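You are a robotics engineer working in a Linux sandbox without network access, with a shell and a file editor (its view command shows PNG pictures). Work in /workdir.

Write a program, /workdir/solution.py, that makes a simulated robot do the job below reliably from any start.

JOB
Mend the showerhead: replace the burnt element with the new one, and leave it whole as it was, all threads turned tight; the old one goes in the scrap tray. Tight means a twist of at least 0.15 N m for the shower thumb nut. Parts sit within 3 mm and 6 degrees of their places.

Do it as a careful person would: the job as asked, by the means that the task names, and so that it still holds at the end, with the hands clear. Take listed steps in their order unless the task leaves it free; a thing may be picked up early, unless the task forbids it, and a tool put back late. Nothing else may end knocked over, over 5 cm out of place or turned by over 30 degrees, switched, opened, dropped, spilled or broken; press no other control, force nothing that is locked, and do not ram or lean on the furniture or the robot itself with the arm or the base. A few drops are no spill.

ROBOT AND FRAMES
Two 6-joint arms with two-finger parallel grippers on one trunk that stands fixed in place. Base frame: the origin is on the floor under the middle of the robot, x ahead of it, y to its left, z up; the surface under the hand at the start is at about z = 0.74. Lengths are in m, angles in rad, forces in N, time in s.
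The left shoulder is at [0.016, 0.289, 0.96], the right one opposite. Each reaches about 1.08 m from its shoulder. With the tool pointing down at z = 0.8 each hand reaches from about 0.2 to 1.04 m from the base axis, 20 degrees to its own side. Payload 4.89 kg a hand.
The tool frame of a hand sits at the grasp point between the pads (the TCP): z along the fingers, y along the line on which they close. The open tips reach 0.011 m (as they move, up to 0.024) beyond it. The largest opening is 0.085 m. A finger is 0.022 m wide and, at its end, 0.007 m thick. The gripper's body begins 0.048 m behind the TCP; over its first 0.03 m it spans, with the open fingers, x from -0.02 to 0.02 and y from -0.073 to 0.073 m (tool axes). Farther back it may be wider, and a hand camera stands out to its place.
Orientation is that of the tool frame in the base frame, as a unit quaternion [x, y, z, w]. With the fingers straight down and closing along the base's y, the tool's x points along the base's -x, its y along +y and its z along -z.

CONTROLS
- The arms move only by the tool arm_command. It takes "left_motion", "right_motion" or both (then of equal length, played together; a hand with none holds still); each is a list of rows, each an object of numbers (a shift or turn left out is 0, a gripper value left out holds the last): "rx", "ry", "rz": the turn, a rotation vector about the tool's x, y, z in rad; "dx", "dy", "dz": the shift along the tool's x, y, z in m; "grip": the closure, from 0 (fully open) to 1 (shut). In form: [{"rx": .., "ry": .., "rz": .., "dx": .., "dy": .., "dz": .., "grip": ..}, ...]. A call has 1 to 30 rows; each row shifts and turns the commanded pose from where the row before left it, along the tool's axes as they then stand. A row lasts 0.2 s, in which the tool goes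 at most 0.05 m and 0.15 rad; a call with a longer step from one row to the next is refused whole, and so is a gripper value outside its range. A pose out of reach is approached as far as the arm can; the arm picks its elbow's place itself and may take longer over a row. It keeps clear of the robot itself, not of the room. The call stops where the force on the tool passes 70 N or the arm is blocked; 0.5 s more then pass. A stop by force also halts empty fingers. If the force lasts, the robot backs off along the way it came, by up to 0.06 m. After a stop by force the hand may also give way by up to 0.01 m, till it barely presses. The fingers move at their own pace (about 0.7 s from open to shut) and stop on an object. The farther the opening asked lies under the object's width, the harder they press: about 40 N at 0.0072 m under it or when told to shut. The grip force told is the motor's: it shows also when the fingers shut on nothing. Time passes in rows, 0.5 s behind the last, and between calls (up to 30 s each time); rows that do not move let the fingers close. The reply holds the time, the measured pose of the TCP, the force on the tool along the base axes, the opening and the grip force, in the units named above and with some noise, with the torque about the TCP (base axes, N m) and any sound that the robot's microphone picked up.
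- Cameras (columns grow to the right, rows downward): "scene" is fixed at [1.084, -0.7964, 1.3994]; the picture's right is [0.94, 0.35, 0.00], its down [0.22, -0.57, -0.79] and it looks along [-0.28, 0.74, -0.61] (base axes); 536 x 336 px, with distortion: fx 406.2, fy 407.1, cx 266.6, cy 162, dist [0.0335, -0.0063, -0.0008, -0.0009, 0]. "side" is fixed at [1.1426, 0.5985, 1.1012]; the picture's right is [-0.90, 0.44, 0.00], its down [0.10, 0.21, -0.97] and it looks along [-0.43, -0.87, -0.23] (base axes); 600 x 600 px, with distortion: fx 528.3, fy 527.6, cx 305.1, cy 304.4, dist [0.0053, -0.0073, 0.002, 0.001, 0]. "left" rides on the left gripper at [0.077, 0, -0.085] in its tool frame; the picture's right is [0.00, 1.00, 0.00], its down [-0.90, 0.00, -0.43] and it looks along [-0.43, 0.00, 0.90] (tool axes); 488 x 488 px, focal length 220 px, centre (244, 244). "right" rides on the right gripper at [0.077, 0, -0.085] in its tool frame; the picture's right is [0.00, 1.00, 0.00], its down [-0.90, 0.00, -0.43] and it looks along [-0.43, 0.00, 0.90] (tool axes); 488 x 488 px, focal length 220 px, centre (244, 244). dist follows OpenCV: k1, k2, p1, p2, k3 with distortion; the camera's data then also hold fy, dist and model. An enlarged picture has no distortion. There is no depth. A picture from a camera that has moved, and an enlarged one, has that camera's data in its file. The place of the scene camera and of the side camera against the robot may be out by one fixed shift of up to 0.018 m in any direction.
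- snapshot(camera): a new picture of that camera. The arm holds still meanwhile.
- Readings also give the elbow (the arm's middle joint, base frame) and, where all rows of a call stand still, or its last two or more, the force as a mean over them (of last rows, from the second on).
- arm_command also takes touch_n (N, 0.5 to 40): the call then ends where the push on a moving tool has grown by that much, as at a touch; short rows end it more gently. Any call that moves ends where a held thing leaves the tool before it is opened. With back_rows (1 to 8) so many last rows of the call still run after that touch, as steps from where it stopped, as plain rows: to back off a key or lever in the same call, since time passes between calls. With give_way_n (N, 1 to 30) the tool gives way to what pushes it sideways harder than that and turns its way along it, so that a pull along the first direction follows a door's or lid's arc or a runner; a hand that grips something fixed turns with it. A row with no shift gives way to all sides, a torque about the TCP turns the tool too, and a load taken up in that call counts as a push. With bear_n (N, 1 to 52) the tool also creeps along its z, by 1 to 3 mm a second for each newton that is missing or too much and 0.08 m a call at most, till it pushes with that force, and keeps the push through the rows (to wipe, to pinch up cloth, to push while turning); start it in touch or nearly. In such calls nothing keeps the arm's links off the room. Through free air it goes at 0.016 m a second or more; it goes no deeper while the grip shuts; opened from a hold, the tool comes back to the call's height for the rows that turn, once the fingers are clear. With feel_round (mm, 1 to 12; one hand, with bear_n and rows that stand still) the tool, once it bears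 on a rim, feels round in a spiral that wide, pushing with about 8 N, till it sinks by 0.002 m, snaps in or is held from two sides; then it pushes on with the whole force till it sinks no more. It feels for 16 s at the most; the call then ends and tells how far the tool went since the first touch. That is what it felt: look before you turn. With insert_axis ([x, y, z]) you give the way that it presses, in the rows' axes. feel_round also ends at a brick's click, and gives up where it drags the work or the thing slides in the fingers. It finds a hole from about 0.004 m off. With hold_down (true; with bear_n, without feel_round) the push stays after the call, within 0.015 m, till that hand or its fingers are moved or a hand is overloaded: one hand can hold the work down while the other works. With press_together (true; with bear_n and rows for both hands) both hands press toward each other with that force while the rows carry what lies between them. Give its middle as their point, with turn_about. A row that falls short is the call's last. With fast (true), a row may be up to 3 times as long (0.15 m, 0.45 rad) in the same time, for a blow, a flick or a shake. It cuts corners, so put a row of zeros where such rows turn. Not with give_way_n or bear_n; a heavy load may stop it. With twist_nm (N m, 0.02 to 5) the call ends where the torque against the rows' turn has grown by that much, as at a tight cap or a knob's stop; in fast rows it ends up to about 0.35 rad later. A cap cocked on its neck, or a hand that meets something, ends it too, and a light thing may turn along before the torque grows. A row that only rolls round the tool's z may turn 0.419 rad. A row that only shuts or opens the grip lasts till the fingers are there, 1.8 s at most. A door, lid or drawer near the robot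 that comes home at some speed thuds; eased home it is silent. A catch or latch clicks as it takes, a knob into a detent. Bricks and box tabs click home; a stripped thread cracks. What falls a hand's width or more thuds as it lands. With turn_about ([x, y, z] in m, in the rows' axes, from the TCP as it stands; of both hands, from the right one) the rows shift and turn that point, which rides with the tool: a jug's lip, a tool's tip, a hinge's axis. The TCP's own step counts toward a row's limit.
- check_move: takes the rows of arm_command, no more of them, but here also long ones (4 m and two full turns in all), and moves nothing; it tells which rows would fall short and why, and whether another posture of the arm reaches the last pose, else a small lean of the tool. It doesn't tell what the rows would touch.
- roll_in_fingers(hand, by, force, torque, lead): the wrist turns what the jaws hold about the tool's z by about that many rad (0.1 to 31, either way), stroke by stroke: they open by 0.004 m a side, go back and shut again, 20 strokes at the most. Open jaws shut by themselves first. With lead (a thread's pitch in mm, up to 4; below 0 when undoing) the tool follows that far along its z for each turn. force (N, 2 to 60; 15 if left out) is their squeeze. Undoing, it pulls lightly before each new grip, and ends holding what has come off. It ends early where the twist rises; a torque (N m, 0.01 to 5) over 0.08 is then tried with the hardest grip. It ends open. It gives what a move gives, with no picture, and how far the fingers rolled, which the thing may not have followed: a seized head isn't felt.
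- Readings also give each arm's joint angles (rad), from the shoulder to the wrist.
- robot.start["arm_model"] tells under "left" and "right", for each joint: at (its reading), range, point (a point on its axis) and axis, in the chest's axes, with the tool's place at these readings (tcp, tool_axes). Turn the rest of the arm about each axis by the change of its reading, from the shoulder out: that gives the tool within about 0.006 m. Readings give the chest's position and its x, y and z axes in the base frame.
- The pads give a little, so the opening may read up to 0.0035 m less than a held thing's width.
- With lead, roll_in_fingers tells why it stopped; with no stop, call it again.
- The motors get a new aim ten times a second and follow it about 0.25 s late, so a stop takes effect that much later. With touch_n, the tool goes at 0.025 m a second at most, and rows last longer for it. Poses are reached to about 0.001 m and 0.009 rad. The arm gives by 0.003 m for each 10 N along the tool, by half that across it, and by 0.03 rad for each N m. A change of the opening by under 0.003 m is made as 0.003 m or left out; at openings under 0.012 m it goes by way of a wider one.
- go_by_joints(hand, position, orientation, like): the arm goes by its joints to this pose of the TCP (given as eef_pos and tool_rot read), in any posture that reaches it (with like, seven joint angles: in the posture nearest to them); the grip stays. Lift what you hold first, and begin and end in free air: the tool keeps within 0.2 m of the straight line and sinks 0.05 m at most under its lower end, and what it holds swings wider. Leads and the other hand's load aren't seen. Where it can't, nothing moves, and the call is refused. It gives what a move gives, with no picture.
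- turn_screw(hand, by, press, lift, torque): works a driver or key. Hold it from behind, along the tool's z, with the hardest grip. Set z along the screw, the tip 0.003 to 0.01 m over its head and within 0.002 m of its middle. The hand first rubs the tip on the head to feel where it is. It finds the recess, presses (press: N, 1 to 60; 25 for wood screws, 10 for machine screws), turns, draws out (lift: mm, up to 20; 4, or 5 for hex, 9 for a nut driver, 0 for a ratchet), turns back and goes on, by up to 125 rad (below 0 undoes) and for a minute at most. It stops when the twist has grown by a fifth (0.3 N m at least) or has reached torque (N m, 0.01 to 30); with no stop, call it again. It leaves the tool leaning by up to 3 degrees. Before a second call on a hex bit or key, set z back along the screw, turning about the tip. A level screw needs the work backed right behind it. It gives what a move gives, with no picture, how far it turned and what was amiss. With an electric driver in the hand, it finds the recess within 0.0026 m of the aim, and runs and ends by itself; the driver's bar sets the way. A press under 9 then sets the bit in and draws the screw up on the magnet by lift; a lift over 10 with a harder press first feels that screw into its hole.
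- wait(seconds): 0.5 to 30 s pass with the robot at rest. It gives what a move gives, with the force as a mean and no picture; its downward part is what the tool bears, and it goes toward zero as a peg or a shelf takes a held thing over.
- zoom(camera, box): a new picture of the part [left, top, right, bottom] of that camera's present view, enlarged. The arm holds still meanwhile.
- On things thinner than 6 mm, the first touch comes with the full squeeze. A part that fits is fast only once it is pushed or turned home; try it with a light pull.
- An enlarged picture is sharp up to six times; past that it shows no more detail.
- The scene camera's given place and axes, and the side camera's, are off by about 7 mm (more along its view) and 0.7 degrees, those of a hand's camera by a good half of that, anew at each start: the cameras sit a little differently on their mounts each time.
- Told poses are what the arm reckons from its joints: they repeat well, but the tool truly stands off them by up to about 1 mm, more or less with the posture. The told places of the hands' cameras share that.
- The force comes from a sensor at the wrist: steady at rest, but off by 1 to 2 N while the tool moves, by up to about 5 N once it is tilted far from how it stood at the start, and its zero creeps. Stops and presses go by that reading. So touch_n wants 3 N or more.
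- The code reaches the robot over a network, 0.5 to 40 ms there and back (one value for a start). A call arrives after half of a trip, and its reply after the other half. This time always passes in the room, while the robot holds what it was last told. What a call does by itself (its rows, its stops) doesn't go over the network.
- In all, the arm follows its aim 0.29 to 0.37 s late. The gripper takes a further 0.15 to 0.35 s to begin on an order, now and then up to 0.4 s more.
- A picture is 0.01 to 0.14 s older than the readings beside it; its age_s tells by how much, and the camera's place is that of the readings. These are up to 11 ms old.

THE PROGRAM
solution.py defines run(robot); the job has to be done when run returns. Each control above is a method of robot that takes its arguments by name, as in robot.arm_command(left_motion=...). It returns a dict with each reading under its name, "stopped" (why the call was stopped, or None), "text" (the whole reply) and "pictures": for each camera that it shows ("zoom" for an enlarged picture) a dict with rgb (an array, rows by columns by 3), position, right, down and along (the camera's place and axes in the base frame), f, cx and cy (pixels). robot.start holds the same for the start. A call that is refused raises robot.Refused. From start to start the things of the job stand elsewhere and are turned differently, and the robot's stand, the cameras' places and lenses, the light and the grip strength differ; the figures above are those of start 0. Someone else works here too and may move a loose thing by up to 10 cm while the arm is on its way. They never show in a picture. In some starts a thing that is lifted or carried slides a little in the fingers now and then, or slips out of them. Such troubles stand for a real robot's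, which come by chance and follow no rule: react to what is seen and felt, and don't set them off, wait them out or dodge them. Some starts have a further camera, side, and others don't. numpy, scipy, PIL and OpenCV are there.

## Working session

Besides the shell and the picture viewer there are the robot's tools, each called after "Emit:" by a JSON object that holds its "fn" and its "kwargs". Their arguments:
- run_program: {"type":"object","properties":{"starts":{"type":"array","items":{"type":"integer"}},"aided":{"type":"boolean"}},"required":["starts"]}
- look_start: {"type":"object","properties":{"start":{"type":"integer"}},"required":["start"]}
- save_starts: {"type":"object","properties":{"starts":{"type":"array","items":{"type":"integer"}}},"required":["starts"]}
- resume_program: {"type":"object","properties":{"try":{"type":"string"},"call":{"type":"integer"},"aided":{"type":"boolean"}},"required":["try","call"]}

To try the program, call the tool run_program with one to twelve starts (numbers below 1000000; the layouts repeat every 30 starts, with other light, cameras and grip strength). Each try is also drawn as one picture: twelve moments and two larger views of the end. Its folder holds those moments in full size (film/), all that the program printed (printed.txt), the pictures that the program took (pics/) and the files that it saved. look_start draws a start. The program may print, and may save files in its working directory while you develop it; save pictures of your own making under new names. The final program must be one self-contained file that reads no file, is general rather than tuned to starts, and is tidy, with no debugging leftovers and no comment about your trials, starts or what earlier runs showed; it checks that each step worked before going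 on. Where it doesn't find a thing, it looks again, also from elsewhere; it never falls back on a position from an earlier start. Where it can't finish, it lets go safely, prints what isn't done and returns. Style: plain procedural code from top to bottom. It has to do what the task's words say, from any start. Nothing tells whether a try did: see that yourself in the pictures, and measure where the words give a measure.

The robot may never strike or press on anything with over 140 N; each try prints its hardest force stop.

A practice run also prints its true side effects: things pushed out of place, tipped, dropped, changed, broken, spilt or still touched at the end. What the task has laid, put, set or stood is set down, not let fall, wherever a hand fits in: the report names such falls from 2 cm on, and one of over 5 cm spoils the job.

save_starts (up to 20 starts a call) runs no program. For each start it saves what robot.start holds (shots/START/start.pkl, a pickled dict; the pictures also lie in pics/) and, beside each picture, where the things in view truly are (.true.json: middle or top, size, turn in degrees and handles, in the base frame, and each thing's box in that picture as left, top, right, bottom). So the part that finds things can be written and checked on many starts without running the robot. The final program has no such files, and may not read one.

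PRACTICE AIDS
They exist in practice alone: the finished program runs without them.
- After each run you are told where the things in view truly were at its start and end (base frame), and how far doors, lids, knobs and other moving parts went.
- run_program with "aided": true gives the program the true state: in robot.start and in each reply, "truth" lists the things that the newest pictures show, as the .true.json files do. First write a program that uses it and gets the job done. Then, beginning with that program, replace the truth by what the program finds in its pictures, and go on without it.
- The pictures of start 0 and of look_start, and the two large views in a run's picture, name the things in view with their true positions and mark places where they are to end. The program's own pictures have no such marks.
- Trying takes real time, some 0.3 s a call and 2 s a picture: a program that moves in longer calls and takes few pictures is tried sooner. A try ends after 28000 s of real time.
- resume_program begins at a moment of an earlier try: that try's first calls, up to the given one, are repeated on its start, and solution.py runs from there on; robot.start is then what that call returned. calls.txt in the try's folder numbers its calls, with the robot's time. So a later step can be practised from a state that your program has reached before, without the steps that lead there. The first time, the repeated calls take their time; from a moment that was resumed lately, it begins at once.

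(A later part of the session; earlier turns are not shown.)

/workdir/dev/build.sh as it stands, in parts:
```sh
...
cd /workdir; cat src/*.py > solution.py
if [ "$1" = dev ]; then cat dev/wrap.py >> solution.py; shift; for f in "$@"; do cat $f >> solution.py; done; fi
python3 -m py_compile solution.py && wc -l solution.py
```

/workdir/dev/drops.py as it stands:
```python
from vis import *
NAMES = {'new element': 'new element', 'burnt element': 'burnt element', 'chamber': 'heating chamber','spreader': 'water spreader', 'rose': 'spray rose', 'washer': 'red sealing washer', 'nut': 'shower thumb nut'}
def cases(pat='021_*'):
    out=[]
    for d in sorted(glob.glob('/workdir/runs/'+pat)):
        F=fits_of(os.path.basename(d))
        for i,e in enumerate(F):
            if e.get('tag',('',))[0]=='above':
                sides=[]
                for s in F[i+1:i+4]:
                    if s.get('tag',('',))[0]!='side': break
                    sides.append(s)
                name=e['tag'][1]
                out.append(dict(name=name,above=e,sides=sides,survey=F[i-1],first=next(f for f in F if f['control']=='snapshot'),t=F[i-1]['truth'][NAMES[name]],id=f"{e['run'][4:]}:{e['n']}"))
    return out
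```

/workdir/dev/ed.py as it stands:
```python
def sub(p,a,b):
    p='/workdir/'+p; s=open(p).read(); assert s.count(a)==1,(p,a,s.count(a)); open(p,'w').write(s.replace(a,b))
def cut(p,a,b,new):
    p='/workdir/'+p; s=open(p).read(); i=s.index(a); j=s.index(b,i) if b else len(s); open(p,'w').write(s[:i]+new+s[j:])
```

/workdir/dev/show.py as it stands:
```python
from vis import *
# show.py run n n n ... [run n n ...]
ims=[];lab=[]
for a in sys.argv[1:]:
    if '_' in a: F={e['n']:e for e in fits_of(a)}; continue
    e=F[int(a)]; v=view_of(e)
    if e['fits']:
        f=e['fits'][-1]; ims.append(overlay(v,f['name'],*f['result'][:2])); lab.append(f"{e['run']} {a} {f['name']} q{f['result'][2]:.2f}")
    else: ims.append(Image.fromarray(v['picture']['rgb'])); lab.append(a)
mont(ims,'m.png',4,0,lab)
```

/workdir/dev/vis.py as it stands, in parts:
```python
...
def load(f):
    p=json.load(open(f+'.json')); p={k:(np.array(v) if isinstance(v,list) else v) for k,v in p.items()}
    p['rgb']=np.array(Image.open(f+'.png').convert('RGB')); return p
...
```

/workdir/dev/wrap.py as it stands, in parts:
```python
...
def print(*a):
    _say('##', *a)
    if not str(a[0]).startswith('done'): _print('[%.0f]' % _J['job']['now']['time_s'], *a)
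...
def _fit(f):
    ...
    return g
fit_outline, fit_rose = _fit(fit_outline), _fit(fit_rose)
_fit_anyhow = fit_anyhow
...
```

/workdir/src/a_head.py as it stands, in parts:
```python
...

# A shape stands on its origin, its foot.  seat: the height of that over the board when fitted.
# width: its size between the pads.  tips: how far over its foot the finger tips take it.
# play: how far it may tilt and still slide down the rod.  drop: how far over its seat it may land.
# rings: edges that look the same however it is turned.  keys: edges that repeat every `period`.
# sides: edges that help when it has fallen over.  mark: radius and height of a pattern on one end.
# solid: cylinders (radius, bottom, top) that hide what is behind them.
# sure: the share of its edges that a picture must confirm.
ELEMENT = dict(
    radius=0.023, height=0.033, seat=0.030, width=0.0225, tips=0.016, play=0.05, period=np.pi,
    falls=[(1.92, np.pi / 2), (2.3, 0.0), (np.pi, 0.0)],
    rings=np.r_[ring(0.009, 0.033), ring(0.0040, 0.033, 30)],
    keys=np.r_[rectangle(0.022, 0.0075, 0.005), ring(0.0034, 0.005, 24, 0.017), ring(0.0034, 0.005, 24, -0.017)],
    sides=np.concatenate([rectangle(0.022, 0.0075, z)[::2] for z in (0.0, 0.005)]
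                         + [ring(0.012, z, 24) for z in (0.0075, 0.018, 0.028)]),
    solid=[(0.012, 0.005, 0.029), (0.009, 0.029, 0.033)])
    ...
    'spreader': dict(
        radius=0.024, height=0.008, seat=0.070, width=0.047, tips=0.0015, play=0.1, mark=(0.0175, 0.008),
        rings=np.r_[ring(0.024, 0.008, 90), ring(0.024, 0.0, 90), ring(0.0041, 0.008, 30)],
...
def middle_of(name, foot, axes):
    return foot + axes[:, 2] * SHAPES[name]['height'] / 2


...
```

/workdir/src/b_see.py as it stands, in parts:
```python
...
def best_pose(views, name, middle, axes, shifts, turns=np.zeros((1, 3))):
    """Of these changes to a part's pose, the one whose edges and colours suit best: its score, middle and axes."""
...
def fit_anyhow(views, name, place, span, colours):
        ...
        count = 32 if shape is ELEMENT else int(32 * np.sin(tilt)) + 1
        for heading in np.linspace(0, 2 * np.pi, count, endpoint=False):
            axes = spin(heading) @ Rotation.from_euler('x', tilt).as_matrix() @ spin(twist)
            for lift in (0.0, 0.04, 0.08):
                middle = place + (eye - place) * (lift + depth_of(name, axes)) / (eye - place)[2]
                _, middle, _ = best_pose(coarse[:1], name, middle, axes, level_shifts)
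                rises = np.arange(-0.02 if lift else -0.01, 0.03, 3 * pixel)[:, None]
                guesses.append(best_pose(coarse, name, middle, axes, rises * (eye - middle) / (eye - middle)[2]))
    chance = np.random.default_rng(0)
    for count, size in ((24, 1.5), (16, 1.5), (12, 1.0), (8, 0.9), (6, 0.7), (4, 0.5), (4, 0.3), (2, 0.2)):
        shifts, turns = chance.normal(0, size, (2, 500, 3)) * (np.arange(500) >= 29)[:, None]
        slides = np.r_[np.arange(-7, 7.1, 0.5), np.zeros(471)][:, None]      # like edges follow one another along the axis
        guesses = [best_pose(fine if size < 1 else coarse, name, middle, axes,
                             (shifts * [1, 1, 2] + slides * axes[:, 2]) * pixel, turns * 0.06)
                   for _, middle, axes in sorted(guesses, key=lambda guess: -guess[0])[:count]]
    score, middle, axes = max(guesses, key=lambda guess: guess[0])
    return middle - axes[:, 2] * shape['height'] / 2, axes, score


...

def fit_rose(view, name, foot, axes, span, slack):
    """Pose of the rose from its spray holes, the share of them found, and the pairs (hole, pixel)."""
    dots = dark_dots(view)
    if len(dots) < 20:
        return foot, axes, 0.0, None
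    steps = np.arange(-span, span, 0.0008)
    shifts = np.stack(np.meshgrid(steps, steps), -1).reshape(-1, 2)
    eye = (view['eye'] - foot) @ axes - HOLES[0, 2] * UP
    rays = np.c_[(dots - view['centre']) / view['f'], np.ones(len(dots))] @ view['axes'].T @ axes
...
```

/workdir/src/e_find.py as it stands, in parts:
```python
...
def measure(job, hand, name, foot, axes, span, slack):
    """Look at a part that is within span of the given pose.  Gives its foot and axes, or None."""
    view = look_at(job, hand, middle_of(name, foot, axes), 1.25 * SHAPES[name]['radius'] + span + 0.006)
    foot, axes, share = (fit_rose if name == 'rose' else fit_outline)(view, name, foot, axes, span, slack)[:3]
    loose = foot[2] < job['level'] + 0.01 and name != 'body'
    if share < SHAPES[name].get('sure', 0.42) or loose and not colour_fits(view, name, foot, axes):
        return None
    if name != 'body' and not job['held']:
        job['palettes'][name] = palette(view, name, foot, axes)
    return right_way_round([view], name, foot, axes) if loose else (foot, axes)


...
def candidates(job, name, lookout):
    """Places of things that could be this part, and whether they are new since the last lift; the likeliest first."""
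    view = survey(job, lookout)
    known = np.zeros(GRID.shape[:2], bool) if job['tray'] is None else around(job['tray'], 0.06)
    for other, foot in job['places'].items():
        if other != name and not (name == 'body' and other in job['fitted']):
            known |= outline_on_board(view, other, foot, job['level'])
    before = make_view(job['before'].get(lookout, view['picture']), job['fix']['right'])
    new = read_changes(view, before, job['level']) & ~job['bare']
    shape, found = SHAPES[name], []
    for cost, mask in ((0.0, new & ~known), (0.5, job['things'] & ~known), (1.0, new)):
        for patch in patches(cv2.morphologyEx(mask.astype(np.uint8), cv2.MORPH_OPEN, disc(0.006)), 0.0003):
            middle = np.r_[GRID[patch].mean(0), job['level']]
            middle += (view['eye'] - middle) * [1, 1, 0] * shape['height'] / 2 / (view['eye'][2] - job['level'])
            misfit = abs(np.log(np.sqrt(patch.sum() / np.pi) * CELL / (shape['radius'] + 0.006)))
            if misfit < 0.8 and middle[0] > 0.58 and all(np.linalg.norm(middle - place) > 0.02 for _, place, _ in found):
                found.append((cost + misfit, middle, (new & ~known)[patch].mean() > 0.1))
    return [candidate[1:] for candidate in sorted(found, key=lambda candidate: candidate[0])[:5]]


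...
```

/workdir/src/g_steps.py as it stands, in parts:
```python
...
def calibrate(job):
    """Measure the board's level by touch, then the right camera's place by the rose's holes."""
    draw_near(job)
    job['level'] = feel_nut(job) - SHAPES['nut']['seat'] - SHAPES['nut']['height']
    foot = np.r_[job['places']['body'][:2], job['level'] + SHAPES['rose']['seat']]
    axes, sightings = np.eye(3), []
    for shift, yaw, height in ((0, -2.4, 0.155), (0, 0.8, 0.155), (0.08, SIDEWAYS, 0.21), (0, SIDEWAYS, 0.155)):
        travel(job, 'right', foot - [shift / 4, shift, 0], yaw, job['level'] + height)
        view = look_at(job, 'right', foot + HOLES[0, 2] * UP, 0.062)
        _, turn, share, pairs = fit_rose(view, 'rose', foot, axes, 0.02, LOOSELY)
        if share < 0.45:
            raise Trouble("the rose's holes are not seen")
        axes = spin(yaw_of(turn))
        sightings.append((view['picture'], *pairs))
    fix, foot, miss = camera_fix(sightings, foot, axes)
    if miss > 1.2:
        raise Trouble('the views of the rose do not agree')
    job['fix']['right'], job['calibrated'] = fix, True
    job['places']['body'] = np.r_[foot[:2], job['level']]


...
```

```bash
cd /workdir; sed -n '539,556p;621,636p' runs/026_start123/log.txt | cut -c1-200; echo; sed -n '270,290p' runs/026_start122/log.txt | cut -c1-200; echo; sed -n '267,302p' runs/026_start123/log.txt | cut -c1-200
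```

```text
 804.1 c532 arm 1 r [ 868.5 -196.4  902.4] [-90.1  -0.1] F [ 0.8  0.2 -0.4] Mz -0.04 gap 0.0848 f 0.0
 807.2 c533 arm 12 r [ 760.1 -149.4 1156.2] [-0.1 -0.1] F [ 1.   0.3 -0.6] Mz -0.04 gap 0.0848 f 0.0
 808.1 c534 go_ 0 r [ 760.1 -149.6 1156.5] [-0.2 -0.1] F [ 0.7  0.  -0.6] Mz -0.03 gap 0.0848 f 0.0
 811.2 c536 arm 12 r [658.2 -32.9 903. ] [-90.2  -0.1] F [ 0.9 -0.1  0.2] Mz 0.0 gap 0.0848 f 0.0
 812.1 c537 go_ 0 r [657.6 -32.6 902.2] [-90.   0.] F [ 0.6 -0.2  0.3] Mz -0.01 gap 0.0848 f 0.1
 812.1 c538   fit burnt element q 0.77 [657.9 -32.3 747.4] moved [0.  0.4 0. ] yaw -67.6 tilt 0.0 err [-0.1  0.7 -0.6] yaw 112 tilt 0 t 0.4
 814.2 c539 arm 1 l [ 499.4  449.  1119.5] [0. 0.] F [ 0.8 -0.2 -0.4] Mz 0.02 gap 0.0408 f 0.1
 819.7 c540 arm 24 r [ 499.1 -450.6 1120.2] [ 0.1 -0.2] F [ 0.7  0.8 -0.1] Mz -0.03 gap 0.0848 f 0.0
 825.4 c541 arm 25 l [656.6 -33.1 902.9] [-90.2  -0.2] F [ 0.5 -0.3 -0.1] Mz 0.02 gap 0.0408 f 0.0
 826.3 c542 go_ 0 l [657.6 -32.2 902.7] [-90.   -0.2] F [ 0.4 -0.2 -0.3] Mz 0.03 gap 0.0408 f 0.1
 827.6 c543 arm 3 l [657.9 -32.8 807.3] [-90.   -0.2] F [ 1.   0.2 -0.5] Mz 0.01 gap 0.0408 f 0.1
 829.1 c544 arm 4 touch_n l [657.8 -32.3 787.3] [-90.   -0.2] F [ 0.5  0.2 -0.3] Mz 0.02 gap 0.0408 f 0.2
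 830.3 c545 arm 1 l [657.8 -32.2 787.4] [-90.   -0.2] F [0.6 0.1 0.2] Mz 0.01 gap 0.0212 f 26.9
 832.2 c546 arm 9 l [658.4 -32.6 874.8] [-90.   -0.2] F [ 0.2  0.1 -1.1] Mz -0.02 gap 0.0 f 16.9 stopped in row 7 (left hand): the held thing left the tool; the commanded pose is now the measured one
 832.2 ##  the burnt element lost
 833.6 c547 arm 1 l [658.4 -32.5 874.7] [-90.   -0.2] F [ 0.3  0.2 -1.2] Mz -0.02 gap 0.0456 f 0.2
 834.5 c548 arm 1 l [658.3 -32.4 902.2] [-90.   -0.2] F [ 0.4  0.2 -1.2] Mz 0.02 gap 0.0456 f 0.2
 835.4 c549 arm 1 r [ 499.5 -450.2 1120. ] [ 0.  -0.1] F [ 0.6 -0.1  0. ] Mz -0.03 gap 0.0848 f 0.0
 920.0 c620   anyhow burnt element q 0.31 mid [627.2 -41.  757.2] tilt 82 err [ 2.2  2.  -1.8] tilt 90 t 14
 920.0    likeness 0.98
 934.9 c621 arm 1 r [ 640.1 -119.1  957.4] [-90.1  -0.1] F [ 0.1  0.9 -0.1] Mz 0.0 gap 0.0848 f 0.0
 938.0 c622 arm 12 r [ 759.4 -149.9 1157.1] [-0.1 -0.1] F [ 0.7  0.5 -0.8] Mz 0.0 gap 0.0848 f 0.0
 938.9 c623 go_ 0 r [ 759.2 -149.9 1157.4] [-0.2 -0.1] F [ 0.6  0.7 -0.4] Mz -0.01 gap 0.0848 f 0.0
 940.6 c625 arm 1 r [ 760.  -150.5 1157.3] [-0.2 -0.1] F [ 0.8  0.7 -0.2] Mz -0.02 gap 0.0408 f 0.0
 943.4 c626 arm 10 r [628.7 -40.2 915. ] [23.4 14.2] F [0.7 0.5 0.1] Mz -0.03 gap 0.0408 f 0.1
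 944.2 c627 go_ 0 r [628.7 -40.4 914.9] [23.4 14.3] F [0.6 0.6 0. ] Mz -0.02 gap 0.0408 f 0.0
 945.5 c628 arm 3 r [628.5 -40.7 803.8] [23.4 14.6] F [0.4 0.7 0.3] Mz 0.02 gap 0.0408 f 0.1
 947.4 c629 arm 6 touch_n r [628.8 -40.7 775.3] [23.4 14.4] F [0.3 0.5 0.6] Mz -0.02 gap 0.0408 f 0.1
 948.7 c630 arm 1 r [628.8 -40.7 775.2] [23.4 14.4] F [0.7 0.4 0.7] Mz -0.02 gap 0.0228 f 27.1
 950.4 c631 arm 10 r [628.5 -40.8 853.4] [23.4 14.3] F [ 0.5  0.4 -0.5] Mz -0.04 gap 0.0 f 17.1 stopped in row 6 (right hand): the held thing left the tool; the commanded pose is now the measured one
 950.4 ##  the burnt element lost
 952.0 c632 arm 1 r [628.5 -40.8 853.5] [23.4 14.3] F [ 1.   0.3 -0.4] Mz -0.05 gap 0.0448 f 0.1
 953.1 c633 arm 2 r [628.7 -40.7 914.7] [23.4 14.3] F [ 0.3  0.6 -0.5] Mz -0.02 gap 0.0448 f 0.0
 954.2 c634 arm 2 r [667.4 -24.2 914.4] [23.4  0.1] F [ 0.5  0.4 -0.2] Mz 0.0 gap 0.0448 f 0.0

 373.5 c267   anyhow burnt element q 0.36 mid [ 751.8 -108.4  795.2] tilt 69 err [-0.2  0.6  0.2] tilt 74 t 16
 373.5    likeness 0.81
 390.8 c268 arm 1 r [ 639.8 -214.1  957.5] [-90.2   0.2] F [ 0.5 -0.2  0.3] Mz -0.01 gap 0.0848 f 0.2
 393.9 c269 arm 12 r [ 759.5 -150.2 1157.3] [0.1 0.1] F [-0.5 -0.7  0.2] Mz -0.02 gap 0.0848 f 0.0
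 394.7 c270 go_ 0 r [ 759.5 -150.4 1157.6] [-0.1  0.1] F [-0.2 -0.6  0. ] Mz -0.01 gap 0.0848 f 0.1
 396.4 c272 arm 1 r [ 760.6 -149.9 1157.6] [-0.1  0.1] F [-0.6 -0.5  0.3] Mz -0.02 gap 0.04 f 0.1
 399.4 c273 arm 12 r [ 763.2 -117.4  935.3] [-37.8  39.8] F [ 0.2 -0.5  0.3] Mz -0.02 gap 0.04 f 0.0
 400.2 c274 go_ 0 r [ 763.  -117.5  935.1] [-37.9  40. ] F [ 0.4 -0.9  0.2] Mz -0.05 gap 0.04 f 0.1
 401.5 c275 arm 3 r [ 763.4 -117.7  853.9] [-37.9  40.1] F [-1.2 -2.   1.2] Mz -0.09 gap 0.0404 f 0.7
 402.7 c276 arm 9 touch_n r [ 762.5 -117.4  848.5] [-37.9  40. ] F [-0.7 -0.7 -0.3] Mz -0.07 gap 0.04 f 0.1 stopped in row 3 (right hand): the force on the tool changed by as much as was asked; the co
 403.8 c277 arm 8 touch_n r [ 763.1 -117.3  846.1] [-37.9  40. ] F [-0.7 -1.  -0.5] Mz -0.07 gap 0.04 f 0.8 stopped in row 3 (right hand): the force on the tool changed by as much as was asked; the co
 405.7 c278 arm 8 touch_n r [ 762.9 -117.7  825.5] [-37.9  39.9] F [-0.2 -0.9 -0.1] Mz -0.07 gap 0.04 f 0.1 stopped in row 7 (right hand): the force on the tool changed by as much as was asked; the co
 406.7 c279 arm 4 touch_n r [ 763.1 -117.3  825. ] [-37.7  40.1] F [-1.2 -1.4  1.2] Mz -0.06 gap 0.0404 f 0.5 stopped in row 3 (right hand): the force on the tool changed by as much as was asked; the 
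 406.7 ##  the fingers met something on their way to the burnt element
 408.0 c280 arm 3 r [ 763.1 -117.3  934.6] [-37.9  39.9] F [-0.1 -0.9 -0.1] Mz -0.06 gap 0.04 f 0.0
 409.6 c281 arm 5 r [ 850.  -183.7  934.4] [-37.8   0.4] F [-0.2  0.1 -0.1] Mz -0.01 gap 0.04 f 0.0
 411.1 c282 arm 1 r [ 850.3 -184.   934.4] [-37.8   0.3] F [-0.1 -0.3 -0.2] Mz 0.0 gap 0.0852 f 0.1
 413.2 c283 arm 7 r [ 760.2 -149.4 1157.2] [ 0.1 -0.1] F [-0.5  0.1 -0.3] Mz -0.02 gap 0.0852 f 0.0
 414.0 c284 go_ 0 r [ 760.2 -149.5 1157.1] [ 0. -0.] F [ 0.  -0.3  0. ] Mz -0.01 gap 0.0852 f 0.0
 417.2 c286 arm 12 r [ 760.1 -137.2  903.5] [-89.8   0.1] F [-0.3  0.1  0.6] Mz 0.01 gap 0.0852 f 0.1
 418.1 c287 go_ 0 r [ 760.  -137.3  902.4] [-89.7   0.1] F [-0.2 -0.1  0.4] Mz 0.02 gap 0.0852 f 0.0

 383.4 ##  the chamber lost
 384.7 c262 arm 3 r [ 866.9 -197.2  902.3] [-89.8   0.2] F [ 0.   0.2 -0.4] Mz -0.01 gap 0.0688 f 0.0
 385.6 c263 go_ 0 r [ 866.8 -197.4  902.3] [-89.8   0.1] F [ 0.5  0.2 -0.5] Mz -0.02 gap 0.0688 f 0.0
 385.6 c264   fit body q 0.72 [ 866.9 -196.7  747.4] moved [ 0.4 -0.1  0. ] yaw 28.1 tilt 0.0  t 0.2
 385.6 c265   fit chamber q 0.17 [ 863.9 -197.4  777.4] moved [-3.  -0.8  0. ] yaw 0.2 tilt 0.0 err [-0.1 88.6 29.4] yaw 98 tilt 0 t 0.1
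 387.3 c266 arm 1 r [ 867.2 -196.5  902.3] [-89.8   0.1] F [ 0.5  0.1 -0.3] Mz -0.04 gap 0.0848 f 0.0
 390.4 c267 arm 12 r [ 760.2 -150.4 1156.3] [-0.1 -0.2] F [ 0.5  0.5 -0.7] Mz -0.02 gap 0.0848 f 0.0
 391.3 c268 go_ 0 r [ 760.  -150.2 1157.5] [-0.2 -0.1] F [ 0.6  0.5 -0.5] Mz -0.03 gap 0.0848 f 0.1
 392.3 c270 arm 1 r [ 760.  -150.3 1157.5] [-0.2 -0.1] F [ 0.3  0.6 -0.7] Mz -0.03 gap 0.0848 f 0.2
 393.2 c271 go_ 0 r [ 760.  -150.2 1157.6] [-0.2 -0.1] F [ 0.4  0.4 -0.4] Mz -0.03 gap 0.0848 f 0.0
 393.2    candidates chamber [ 869.9 -292.2]* [ 859.3 -108. ] [694.1 248.6]
 396.8 c273 arm 12 r [ 869.9 -292.6  903.5] [-90.2  -0. ] F [ 0.2  0.7 -0.2] Mz -0.03 gap 0.0848 f 0.1
 397.6 c274 go_ 0 r [ 870.5 -291.7  902.3] [-90.   -0.1] F [ 0.   0.7 -0.3] Mz -0.01 gap 0.0848 f 0.0
 397.6 c275   fit chamber q 0.40 [ 863.6 -285.6  747.4] moved [-6.3  6.5  0. ] yaw 0.1 tilt 0.0 err [-0.4  0.4 -0.6] yaw 98 tilt 0 t 0.2
 399.6 c276 arm 5 r [ 859.2 -108.   902.5] [-90.2   0. ] F [ 0.1  0.1 -0.4] Mz -0.02 gap 0.0848 f 0.1
 400.4 c277 go_ 0 r [ 859.1 -108.   902.6] [-90.1   0.2] F [ 0.3 -0.1 -0.2] Mz -0.02 gap 0.0848 f 0.0
 400.4 c278   fit chamber q 0.21 [ 856.  -107.   747.4] moved [-3.4  1.  -0. ] yaw -2.7 tilt 0.0 err [ -8.  179.   -0.6] yaw 98 tilt 0 t 0.3
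 403.4 c279 arm 10 r [661.7 214.9 902.1] [-90.2   0. ] F [ 0.5  0.5 -0.5] Mz -0.03 gap 0.0848 f 0.1
 404.3 c280 go_ 0 r [662.2 214.4 902.3] [-90.2   0.2] F [ 0.7  0.4 -0.3] Mz -0.03 gap 0.0848 f 0.0
 404.3 c281   fit chamber q 0.21 [679.4 235.2 747.4] moved [-14.7 -13.4   0. ] yaw 0.0 tilt 0.0 err [-184.6  521.2   -0.6] yaw 98 tilt 0 t 0.2
 405.5 c282 arm 1 r [662.1 214.4 902.3] [-90.2   0.2] F [0.8 0.1 0. ] Mz -0.03 gap 0.0848 f 0.0
 409.6 c283 arm 17 r [ 759.8 -400.1 1157.2] [ 0.1 -0. ] F [ 0.5  0.5 -0.1] Mz -0.02 gap 0.0848 f 0.1
 410.4 c284 go_ 0 r [ 759.7 -399.8 1157.6] [0. 0.] F [-0.1  0.6 -0.6] Mz -0.04 gap 0.0848 f 0.0
 410.4    candidates chamber [ 870.1 -288.2] [ 859.7 -101.7]
 414.0 c286 arm 12 r [ 869.9 -287.9  902.9] [-90.1  -0.2] F [ 0.2  0.6 -0.1] Mz -0.01 gap 0.0848 f 0.1
 414.9 c287 go_ 0 r [ 869.9 -288.1  903. ] [-90.   -0.2] F [ 0.   0.4 -0.3] Mz -0.02 gap 0.0848 f 0.1
 414.9 c288   fit chamber q 0.45 [ 863.3 -285.1  747.4] moved [-6.8  3.1  0. ] yaw -0.4 tilt 0.0 err [-0.7  0.9 -0.6] yaw 98 tilt 0 t 0.3
 416.8 c289 arm 1 r [ 870.3 -288.1  902.2] [-90.   -0.2] F [-0.1  0.3 -0.4] Mz 0.0 gap 0.0748 f 0.0
 418.7 c290 arm 6 r [ 863.2 -284.7  902.7] [-135.2   -0.1] F [ 0.2  0.3 -0.5] Mz -0.01 gap 0.0748 f 0.0
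 419.6 c291 go_ 0 r [ 863.2 -284.7  902.5] [-135.    -0.1] F [ 0.4  0.4 -0.4] Mz -0.02 gap 0.0748 f 0.0
 420.9 c292 arm 3 r [ 863.5 -284.7  808.8] [-135.    -0.1] F [ 0.3  0.1 -0.1] Mz -0.02 gap 0.0748 f 0.0
 422.3 c293 arm 4 touch_n r [ 863.9 -284.8  802.7] [-135.    -0.1] F [ 0.2 -0.2  1. ] Mz 0.01 gap 0.0748 f 0.6 stopped in row 4 (right hand): the force on the tool changed by as much as was asked; the
 423.4 c294 arm 3 touch_n r [ 863.8 -284.8  802.6] [-135.1   -0.1] F [ 0.9 -0.1  1.9] Mz -0.04 gap 0.0748 f 0.6 stopped in row 3 (right hand): the force on the tool changed by as much as was asked; th
 423.4 ##  the fingers met something on their way to the chamber
 424.6 c295 arm 3 r [ 863.  -285.   902.6] [-135.    -0.1] F [-0.3  0.3 -0.8] Mz -0.04 gap 0.0748 f 0.0
 425.7 c296 arm 1 r [ 863.1 -285.1  902. ] [-135.    -0.1] F [ 0.   0.6 -0.8] Mz -0.03 gap 0.0848 f 0.1
```

```bash
cd /workdir; export PYTHONPATH=$PYTHONPATH:/workdir:/workdir/dev; cat > dev/t_share.py <<'E'
from drops import *
import collections
D=collections.defaultdict(list)
for pat in sys.argv[1:]:
  for d in sorted(glob.glob('/workdir/runs/'+pat+'_*')):
    if not os.path.exists(d+'/fits.pkl'): continue
    for e in pickle.load(open(d+'/fits.pkl','rb')):
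        for f in e['fits']:
            if f['name']=='body': D['body','x',True].append((f['result'][2],d[-8:],e['n'])); continue
            t=e['truth'].get(NAMES[f['name']]); ok=bool(t) and np.linalg.norm(middle_of(f['name'],*f['result'][:2])-t['centre'])<.004
            kind='hand' if f['slack'][3]>.05 else 'board' if f['guess'][0][2]<.76 else 'rod'
            D[f['name'],kind,bool(ok)].append((f['result'][2],d[-8:],e['n']))
for k in sorted(D):
    L=sorted(D[k],reverse=not k[2]); print(k,len(L),'med %.2f'%L[len(L)//2][0],' '.join('%.2f(%s:%d)'%(q,r[-3:],n) for q,r,n in L[:4]))
E
python3 dev/t_share.py 025 026
```

```text
('body', 'x', True) 287 med 0.73 0.08(131:365) 0.09(131:357) 0.10(131:349) 0.11(131:337)
('burnt element', 'board', False) 83 med 0.19 0.28(125:790) 0.28(123:572) 0.27(125:663) 0.26(122:305)
('burnt element', 'board', True) 45 med 0.77 0.53(125:234) 0.54(120:362) 0.59(125:555) 0.60(124:536)
('burnt element', 'rod', False) 2 med 0.10 0.13(122:289) 0.10(122:221)
('burnt element', 'rod', True) 23 med 0.65 0.60(100:228) 0.60(131:194) 0.62(103:218) 0.62(t98:185)
('chamber', 'board', False) 35 med 0.18 0.27(139:247) 0.25(139:429) 0.24(139:250) 0.23(139:260)
('chamber', 'board', True) 56 med 0.72 0.40(123:275) 0.45(123:288) 0.46(123:322) 0.50(124:199)
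('chamber', 'hand', True) 46 med 0.84 0.71(108:253) 0.74(124:273) 0.75(t98:252) 0.76(104:272)
('chamber', 'rod', False) 7 med 0.18 0.22(139:207) 0.19(139:413) 0.18(139:178) 0.18(123:312)
('chamber', 'rod', True) 48 med 0.74 0.55(124:170) 0.58(127:235) 0.62(105:164) 0.63(108:164)
('new element', 'board', False) 46 med 0.19 0.30(t97:36) 0.30(t99:36) 0.29(103:36) 0.27(t96:36)
('new element', 'board', True) 49 med 0.64 0.47(125:36) 0.49(130:310) 0.50(127:39) 0.54(t98:36)
('new element', 'hand', True) 50 med 0.85 0.78(103:258) 0.79(106:247) 0.79(133:245) 0.79(125:258)
('new element', 'rod', True) 23 med 0.70 0.61(130:353) 0.62(127:304) 0.63(100:275) 0.65(124:253)
('nut', 'board', False) 14 med 0.22 0.29(127:502) 0.26(127:532) 0.25(127:512) 0.23(127:468)
('nut', 'board', True) 51 med 0.72 0.52(121:87) 0.58(121:445) 0.61(102:99) 0.63(122:95)
('nut', 'hand', True) 56 med 0.65 0.49(124:453) 0.57(122:540) 0.58(t98:358) 0.60(139:689)
('nut', 'rod', False) 8 med 0.18 0.22(103:108) 0.20(122:88) 0.19(125:83) 0.19(127:432)
('nut', 'rod', True) 46 med 0.68 0.57(108:47) 0.61(t96:47) 0.63(129:47) 0.64(102:446)
('rose', 'board', False) 35 med 0.02 0.11(130:153) 0.11(130:143) 0.08(122:401) 0.07(130:160)
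('rose', 'board', True) 50 med 1.00 0.93(125:143) 0.94(125:412) 0.95(127:204) 0.97(100:174)
('rose', 'hand', True) 45 med 0.68 0.66(100:346) 0.66(100:350) 0.66(120:638) 0.66(122:479)
('rose', 'rod', False) 113 med 0.85 1.00(131:23) 0.99(121:23) 0.99(105:23) 0.98(139:22)
('rose', 'rod', True) 287 med 0.96 0.79(104:416) 0.79(122:553) 0.80(100:417) 0.80(107:378)
('spreader', 'board', False) 37 med 0.20 0.52(120:448) 0.47(120:196) 0.42(120:189) 0.30(120:170)
('spreader', 'board', True) 56 med 0.90 0.78(125:378) 0.79(125:350) 0.80(124:288) 0.80(125:173)
('spreader', 'hand', True) 46 med 0.86 0.80(124:301) 0.81(108:277) 0.81(102:293) 0.81(108:281)
('spreader', 'rod', False) 10 med 0.25 0.28(121:353) 0.27(121:313) 0.26(131:286) 0.26(121:333)
('spreader', 'rod', True) 48 med 0.93 0.88(125:158) 0.89(125:398) 0.89(120:148) 0.90(t96:142)
('washer', 'board', False) 10 med 0.24 0.36(103:413) 0.33(103:410) 0.26(103:403) 0.25(103:390)
('washer', 'board', True) 64 med 0.86 0.75(124:387) 0.75(124:410) 0.76(124:364) 0.79(123:122)
('washer', 'rod', False) 6 med 0.36 0.52(103:377) 0.49(103:380) 0.37(139:644) 0.36(124:397)
('washer', 'rod', True) 46 med 0.88 0.82(105:95) 0.82(105:346) 0.82(133:390) 0.83(125:98)
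```

```bash
cd /workdir; export PYTHONPATH=$PYTHONPATH:/workdir:/workdir/dev; python3 dev/show.py 026_start120 189 196 448 026_start123 275 026_start125 36 026_start130 310 026_start124 453 026_start121 87; grep -h "c189 \|c196 \|c448 " runs/026_start120/log.txt | cut -c1-170; grep -n "##" runs/026_start120/log.txt | cut -c1-100 | sed -n 7,30p
```

```text
 276.8 c189   fit spreader q 0.42 [ 834.3 -238.3  747.3] moved [ 2.9 -7.3 -0. ] yaw 1.1 tilt 0.0 err [-0.7 -3.3  2.3] yaw 128 tilt 159 t 0.2
 286.1 c196   fit spreader q 0.47 [ 833.9 -237.6  747.3] moved [3.  3.6 0. ] yaw -0.0 tilt 0.0 err [-1.1 -2.6  2.3] yaw 128 tilt 159 t 0.3
 668.4 c448   fit spreader q 0.52 [ 838.5 -329.9  747.3] moved [ 1.6 -4.9  0. ] yaw -0.1 tilt 0.0 err [-0.5 -1.9  0.3] yaw -136 tilt 173 t 0.2
122: 185.0 ## done: take off the washer
145: 213.1 ## done: take off the rose
159: 231.1 ## forced drop spreader
161: 233.6 ##  the spreader lost
316: 490.3 ## done: take off the spreader
339: 519.8 ## done: take off the chamber
363: 549.9 ## done: take off the burnt element
393: 592.4 ## done: fit the new element
421: 632.2 ## done: fit the chamber
434: 651.0 ## forced drop spreader
436: 653.9 ##  the spreader lost
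488: 732.3 ## forced drop spreader
490: 735.2 ##  the spreader lost
615: 941.6 ## done: fit the spreader
643: 977.4 ## done: fit the rose
669:1010.1 ## done: fit the washer
702:1062.0 ## done: fit the nut
754:1178.8 ## done: tighten the nut
764:1190.3 ## done: check that it is whole
789:1227.3 ## done: scrap the burnt element
```

View /workdir/m.png

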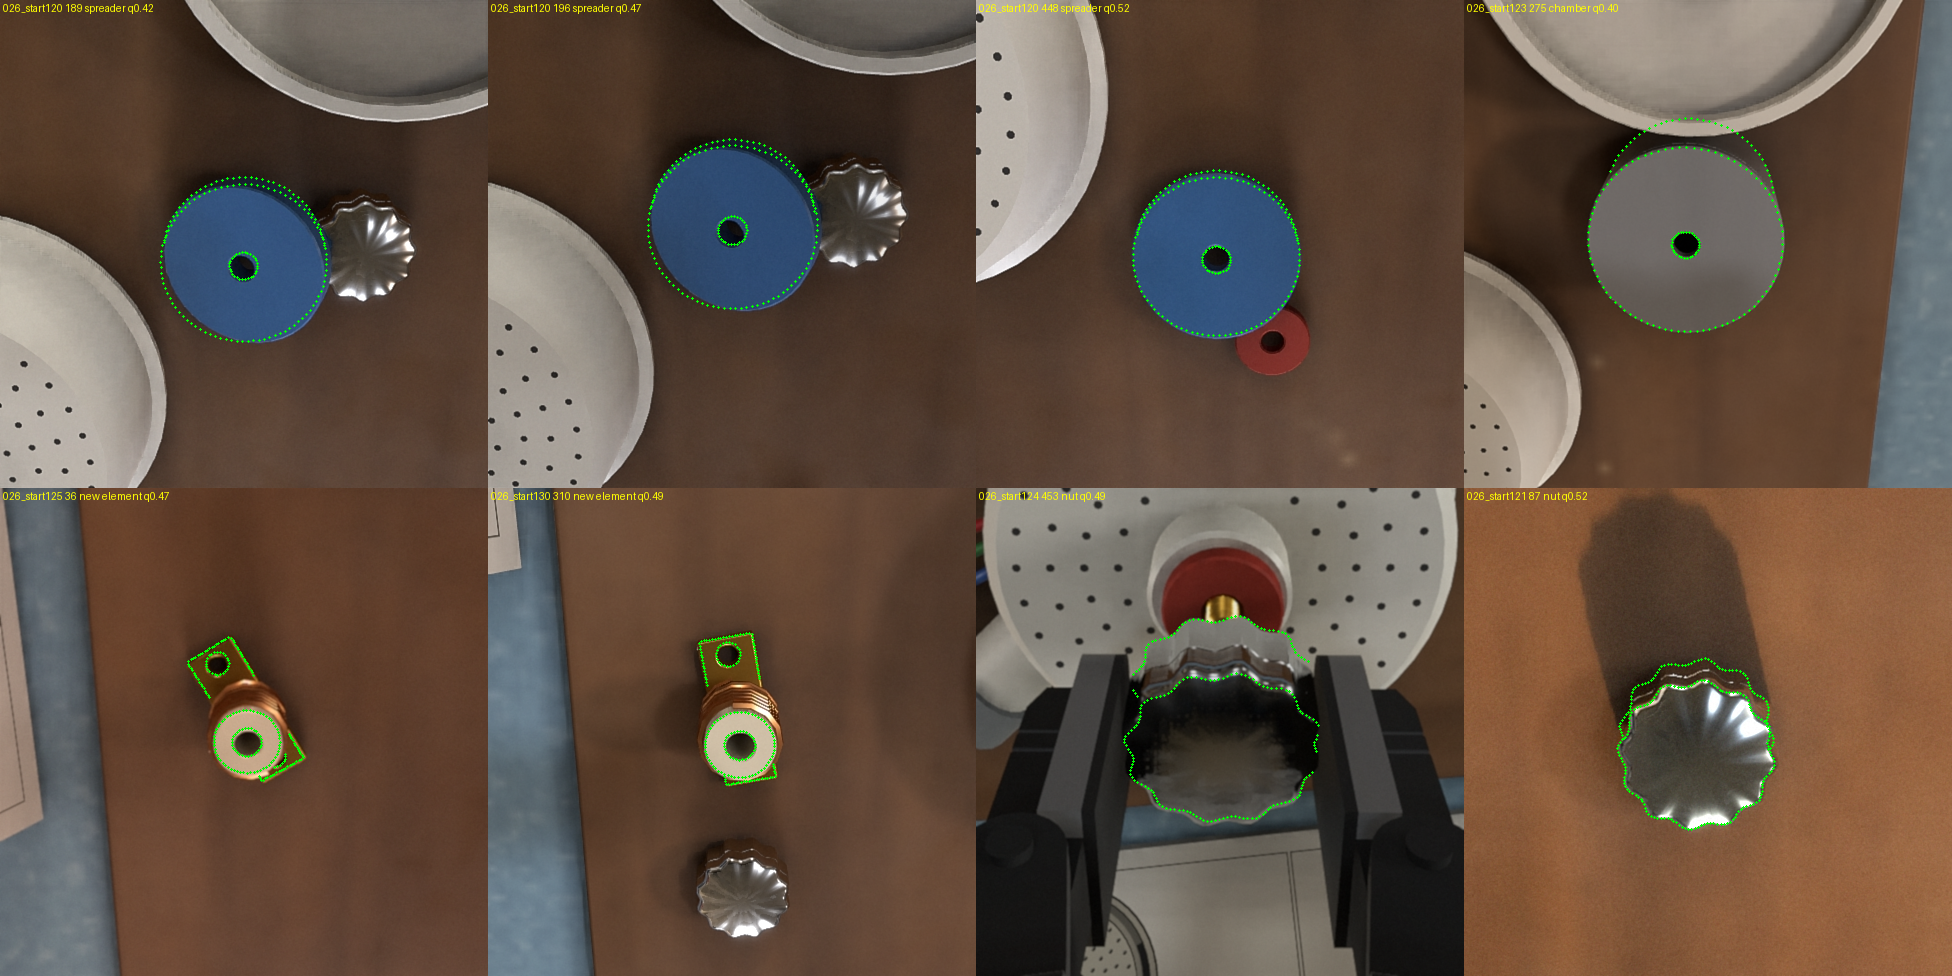

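```bash
cd /workdir; export PYTHONPATH=$PYTHONPATH:/workdir:/workdir/dev; python3 - <<'E'
from ed import *
sub('src/e_find.py',"get('sure', 0.42)","get('sure', 0.37)")
sub('src/a_head.py',"tips=0.0015, play=0.1, mark=(0.0175, 0.008),","tips=0.0015, play=0.1, mark=(0.0175, 0.008), sure=0.62,")
cut('src/a_head.py','# A shape stands','ELEMENT = ','''# A shape stands on its origin, its foot.
#   seat    the height of its foot over the board when it is fitted
#   width   its size between the pads
#   tips    how far over its foot the finger tips take it
#   play    how far it may tilt and still slide down the rod
#   drop    how far over its seat it may come to a stop and still be let go
#   rings   edges that look the same however it is turned
#   keys    edges that repeat every `period`
#   sides   edges that help when it has fallen over
#   falls   tilt and twist of the ways to lie in which it is past its side
#   mark    radius and height of a pattern that tells one end from the other
#   solid   cylinders (radius, bottom, top) that hide what is behind them
#   sure    the share of its edges that a picture must confirm
''')
E
dev/build.sh; awk 'length>120{print FILENAME": "FNR": "length}' src/*.py; python3 - <<'E'
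import ast,re,collections
s=open('/workdir/solution.py').read(); t=ast.parse(s)
names=collections.Counter(n.id for n in ast.walk(t) if isinstance(n,ast.Name) and isinstance(n.ctx,ast.Load))
for n in t.body:
    if isinstance(n,ast.FunctionDef):
        if not names[n.name]: print('unused fn',n.name)
        loads={x.id for x in ast.walk(n) if isinstance(x,ast.Name) and isinstance(x.ctx,ast.Load)}
        st={x.id for x in ast.walk(n) if isinstance(x,ast.Name) and isinstance(x.ctx,ast.Store)}|{a.arg for a in n.args.args}
        if st-loads-{'_'}: print(n.name,st-loads-{'_'})
    if isinstance(n,ast.Assign):
        for x in ast.walk(n.targets[0]):
            if isinstance(x,ast.Name) and not names[x.id]: print('unused',x.id)
E
```

```text
1442 solution.py
src/b_see.py: 239: 123
src/e_find.py: 87: 121
fit_rose {'name'}
unused fn run
```

```bash
cd /workdir; export PYTHONPATH=$PYTHONPATH:/workdir:/workdir/dev; python3 - <<'E'
from ed import *
sub('src/b_see.py',"""        shifts, turns = chance.normal(0, size, (2, 500, 3)) * (np.arange(500) >= 29)[:, None]
        slides = np.r_[np.arange(-7, 7.1, 0.5), np.zeros(471)][:, None]      # like edges follow one another along the axis
""","""        shifts, turns = chance.normal(0, size, (2, *slides.shape[:1], 3))
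        shifts[:29] = turns[:29] = 0
""") if 0 else None
cut('src/b_see.py',"    chance = np.random","    score, middle, axes = max(guesses",'''    chance = np.random.default_rng(0)
    slides = np.linspace(-7, 7, 29) * pixel    # along its axis, where like edges follow one another
    for count, size in ((24, 1.5), (16, 1.5), (12, 1.0), (8, 0.9), (6, 0.7), (4, 0.5), (4, 0.3), (2, 0.2)):
        shifts = chance.normal(0, size * pixel, (470, 3)) * [1, 1, 2]
        turns = np.r_[chance.normal(0, size * 0.06, shifts.shape), np.zeros((len(slides), 3))]
        guesses = [best_pose(fine if size < 1 else coarse, name, middle, axes,
                             np.r_[shifts, np.outer(slides, axes[:, 2])], turns)
                   for _, middle, axes in sorted(guesses, key=lambda guess: -guess[0])[:count]]
''')
sub('src/e_find.py',"""            if misfit < 0.8 and middle[0] > 0.58 and all(np.linalg.norm(middle - place) > 0.02 for _, place, _ in found):
""","""            apart = all(np.linalg.norm(middle - place) > 0.02 for _, place, _ in found)
            if misfit < 0.8 and middle[0] > 0.58 and apart:
""")
sub('src/b_see.py',"def fit_rose(view, name, foot,","def fit_rose(view, foot,")
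sub('src/e_find.py',"""    foot, axes, share = (fit_rose if name == 'rose' else fit_outline)(view, name, foot, axes, span, slack)[:3]
""","""    if name == 'rose':
        foot, axes, share, _ = fit_rose(view, foot, axes, span, slack)
    else:
        foot, axes, share = fit_outline(view, name, foot, axes, span, slack)
""")
sub('src/g_steps.py',"fit_rose(view, 'rose', foot,","fit_rose(view, foot,")
sub('dev/wrap.py',"fit_outline, fit_rose = _fit(fit_outline), _fit(fit_rose)","_fit_rose = fit_rose\nfit_outline, _fr = _fit(fit_outline), _fit(lambda view, name, *a: _fit_rose(view, *a))\nfit_rose = lambda view, *a: _fr(view, 'rose', *a)")
sub('dev/x_drop3.py',"> 2300","> 2600")
E
export OMP_NUM_THREADS=1 OPENBLAS_NUM_THREADS=1; timeout 550 python3 dev/t_bench.py d "" nut rose spreader 026_122 026_125:612; dev/build.sh dev dev/x_drop3.py; cp -r src /tmp/src_v028
```

```text
good 24 of there 24 mean t 10.954541997
lowest good
   02161:78      nut + q0.23 L0.97/0.92 tilt 7/180 err 3 t11
   02177:95      nut + q0.25 L0.97/0.99 tilt 14/180 err 3 t11
   026_125:612   burnt + q0.29 L1.00/0.99 tilt 92/90 err 1 t37
   02167:94      nut + q0.33 L0.91/0.99 tilt 89/90 err 2 t12
   02171:75      nut + q0.35 L0.87/0.92 tilt 87/90 err 2 t11
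   02173:75      nut + q0.35 L0.80/0.85 tilt 89/90 err 3 t11
   026_122:258   burnt + q0.36 L1.00/0.80 tilt 75/74 err 1 t44
   02174:75      nut + q0.37 L0.87/0.96 tilt 93/90 err 2 t11
   026_127:168   rose + q0.38 L1.00/0.98 tilt 54/52 err 2 t7
   026_122:329   burnt + q0.38 L1.00/0.81 tilt 73/74 err 1 t34
missed
   02163:95      nut + q0.19 L0.90/0.94 tilt 65/90 err 8 t11
   02165:93      nut + q0.35 L0.91/0.93 tilt 89/90 err 3 t11
highest false
   026_129:336   sprea - q0.23 L0.40/0.92 tilt 83/51 err 132 t8
   026_131:534   rose - q0.23 L1.00/1.00 tilt 36/14 err 13 t6
   026_129:258   sprea - q0.22 L0.36/0.92 tilt 84/51 err 131 t8
   026_129:380   sprea - q0.21 L0.32/0.92 tilt 84/51 err 131 t8
   026_131:470   rose - q0.19 L0.99/1.00 tilt 69/15 err 25 t6
   026_131:406   rose - q0.18 L0.99/1.00 tilt 80/14 err 31 t6
   026_129:202   sprea - q0.08 L0.00/0.00 tilt 80/51 err 348 t7
1541 solution.py
```

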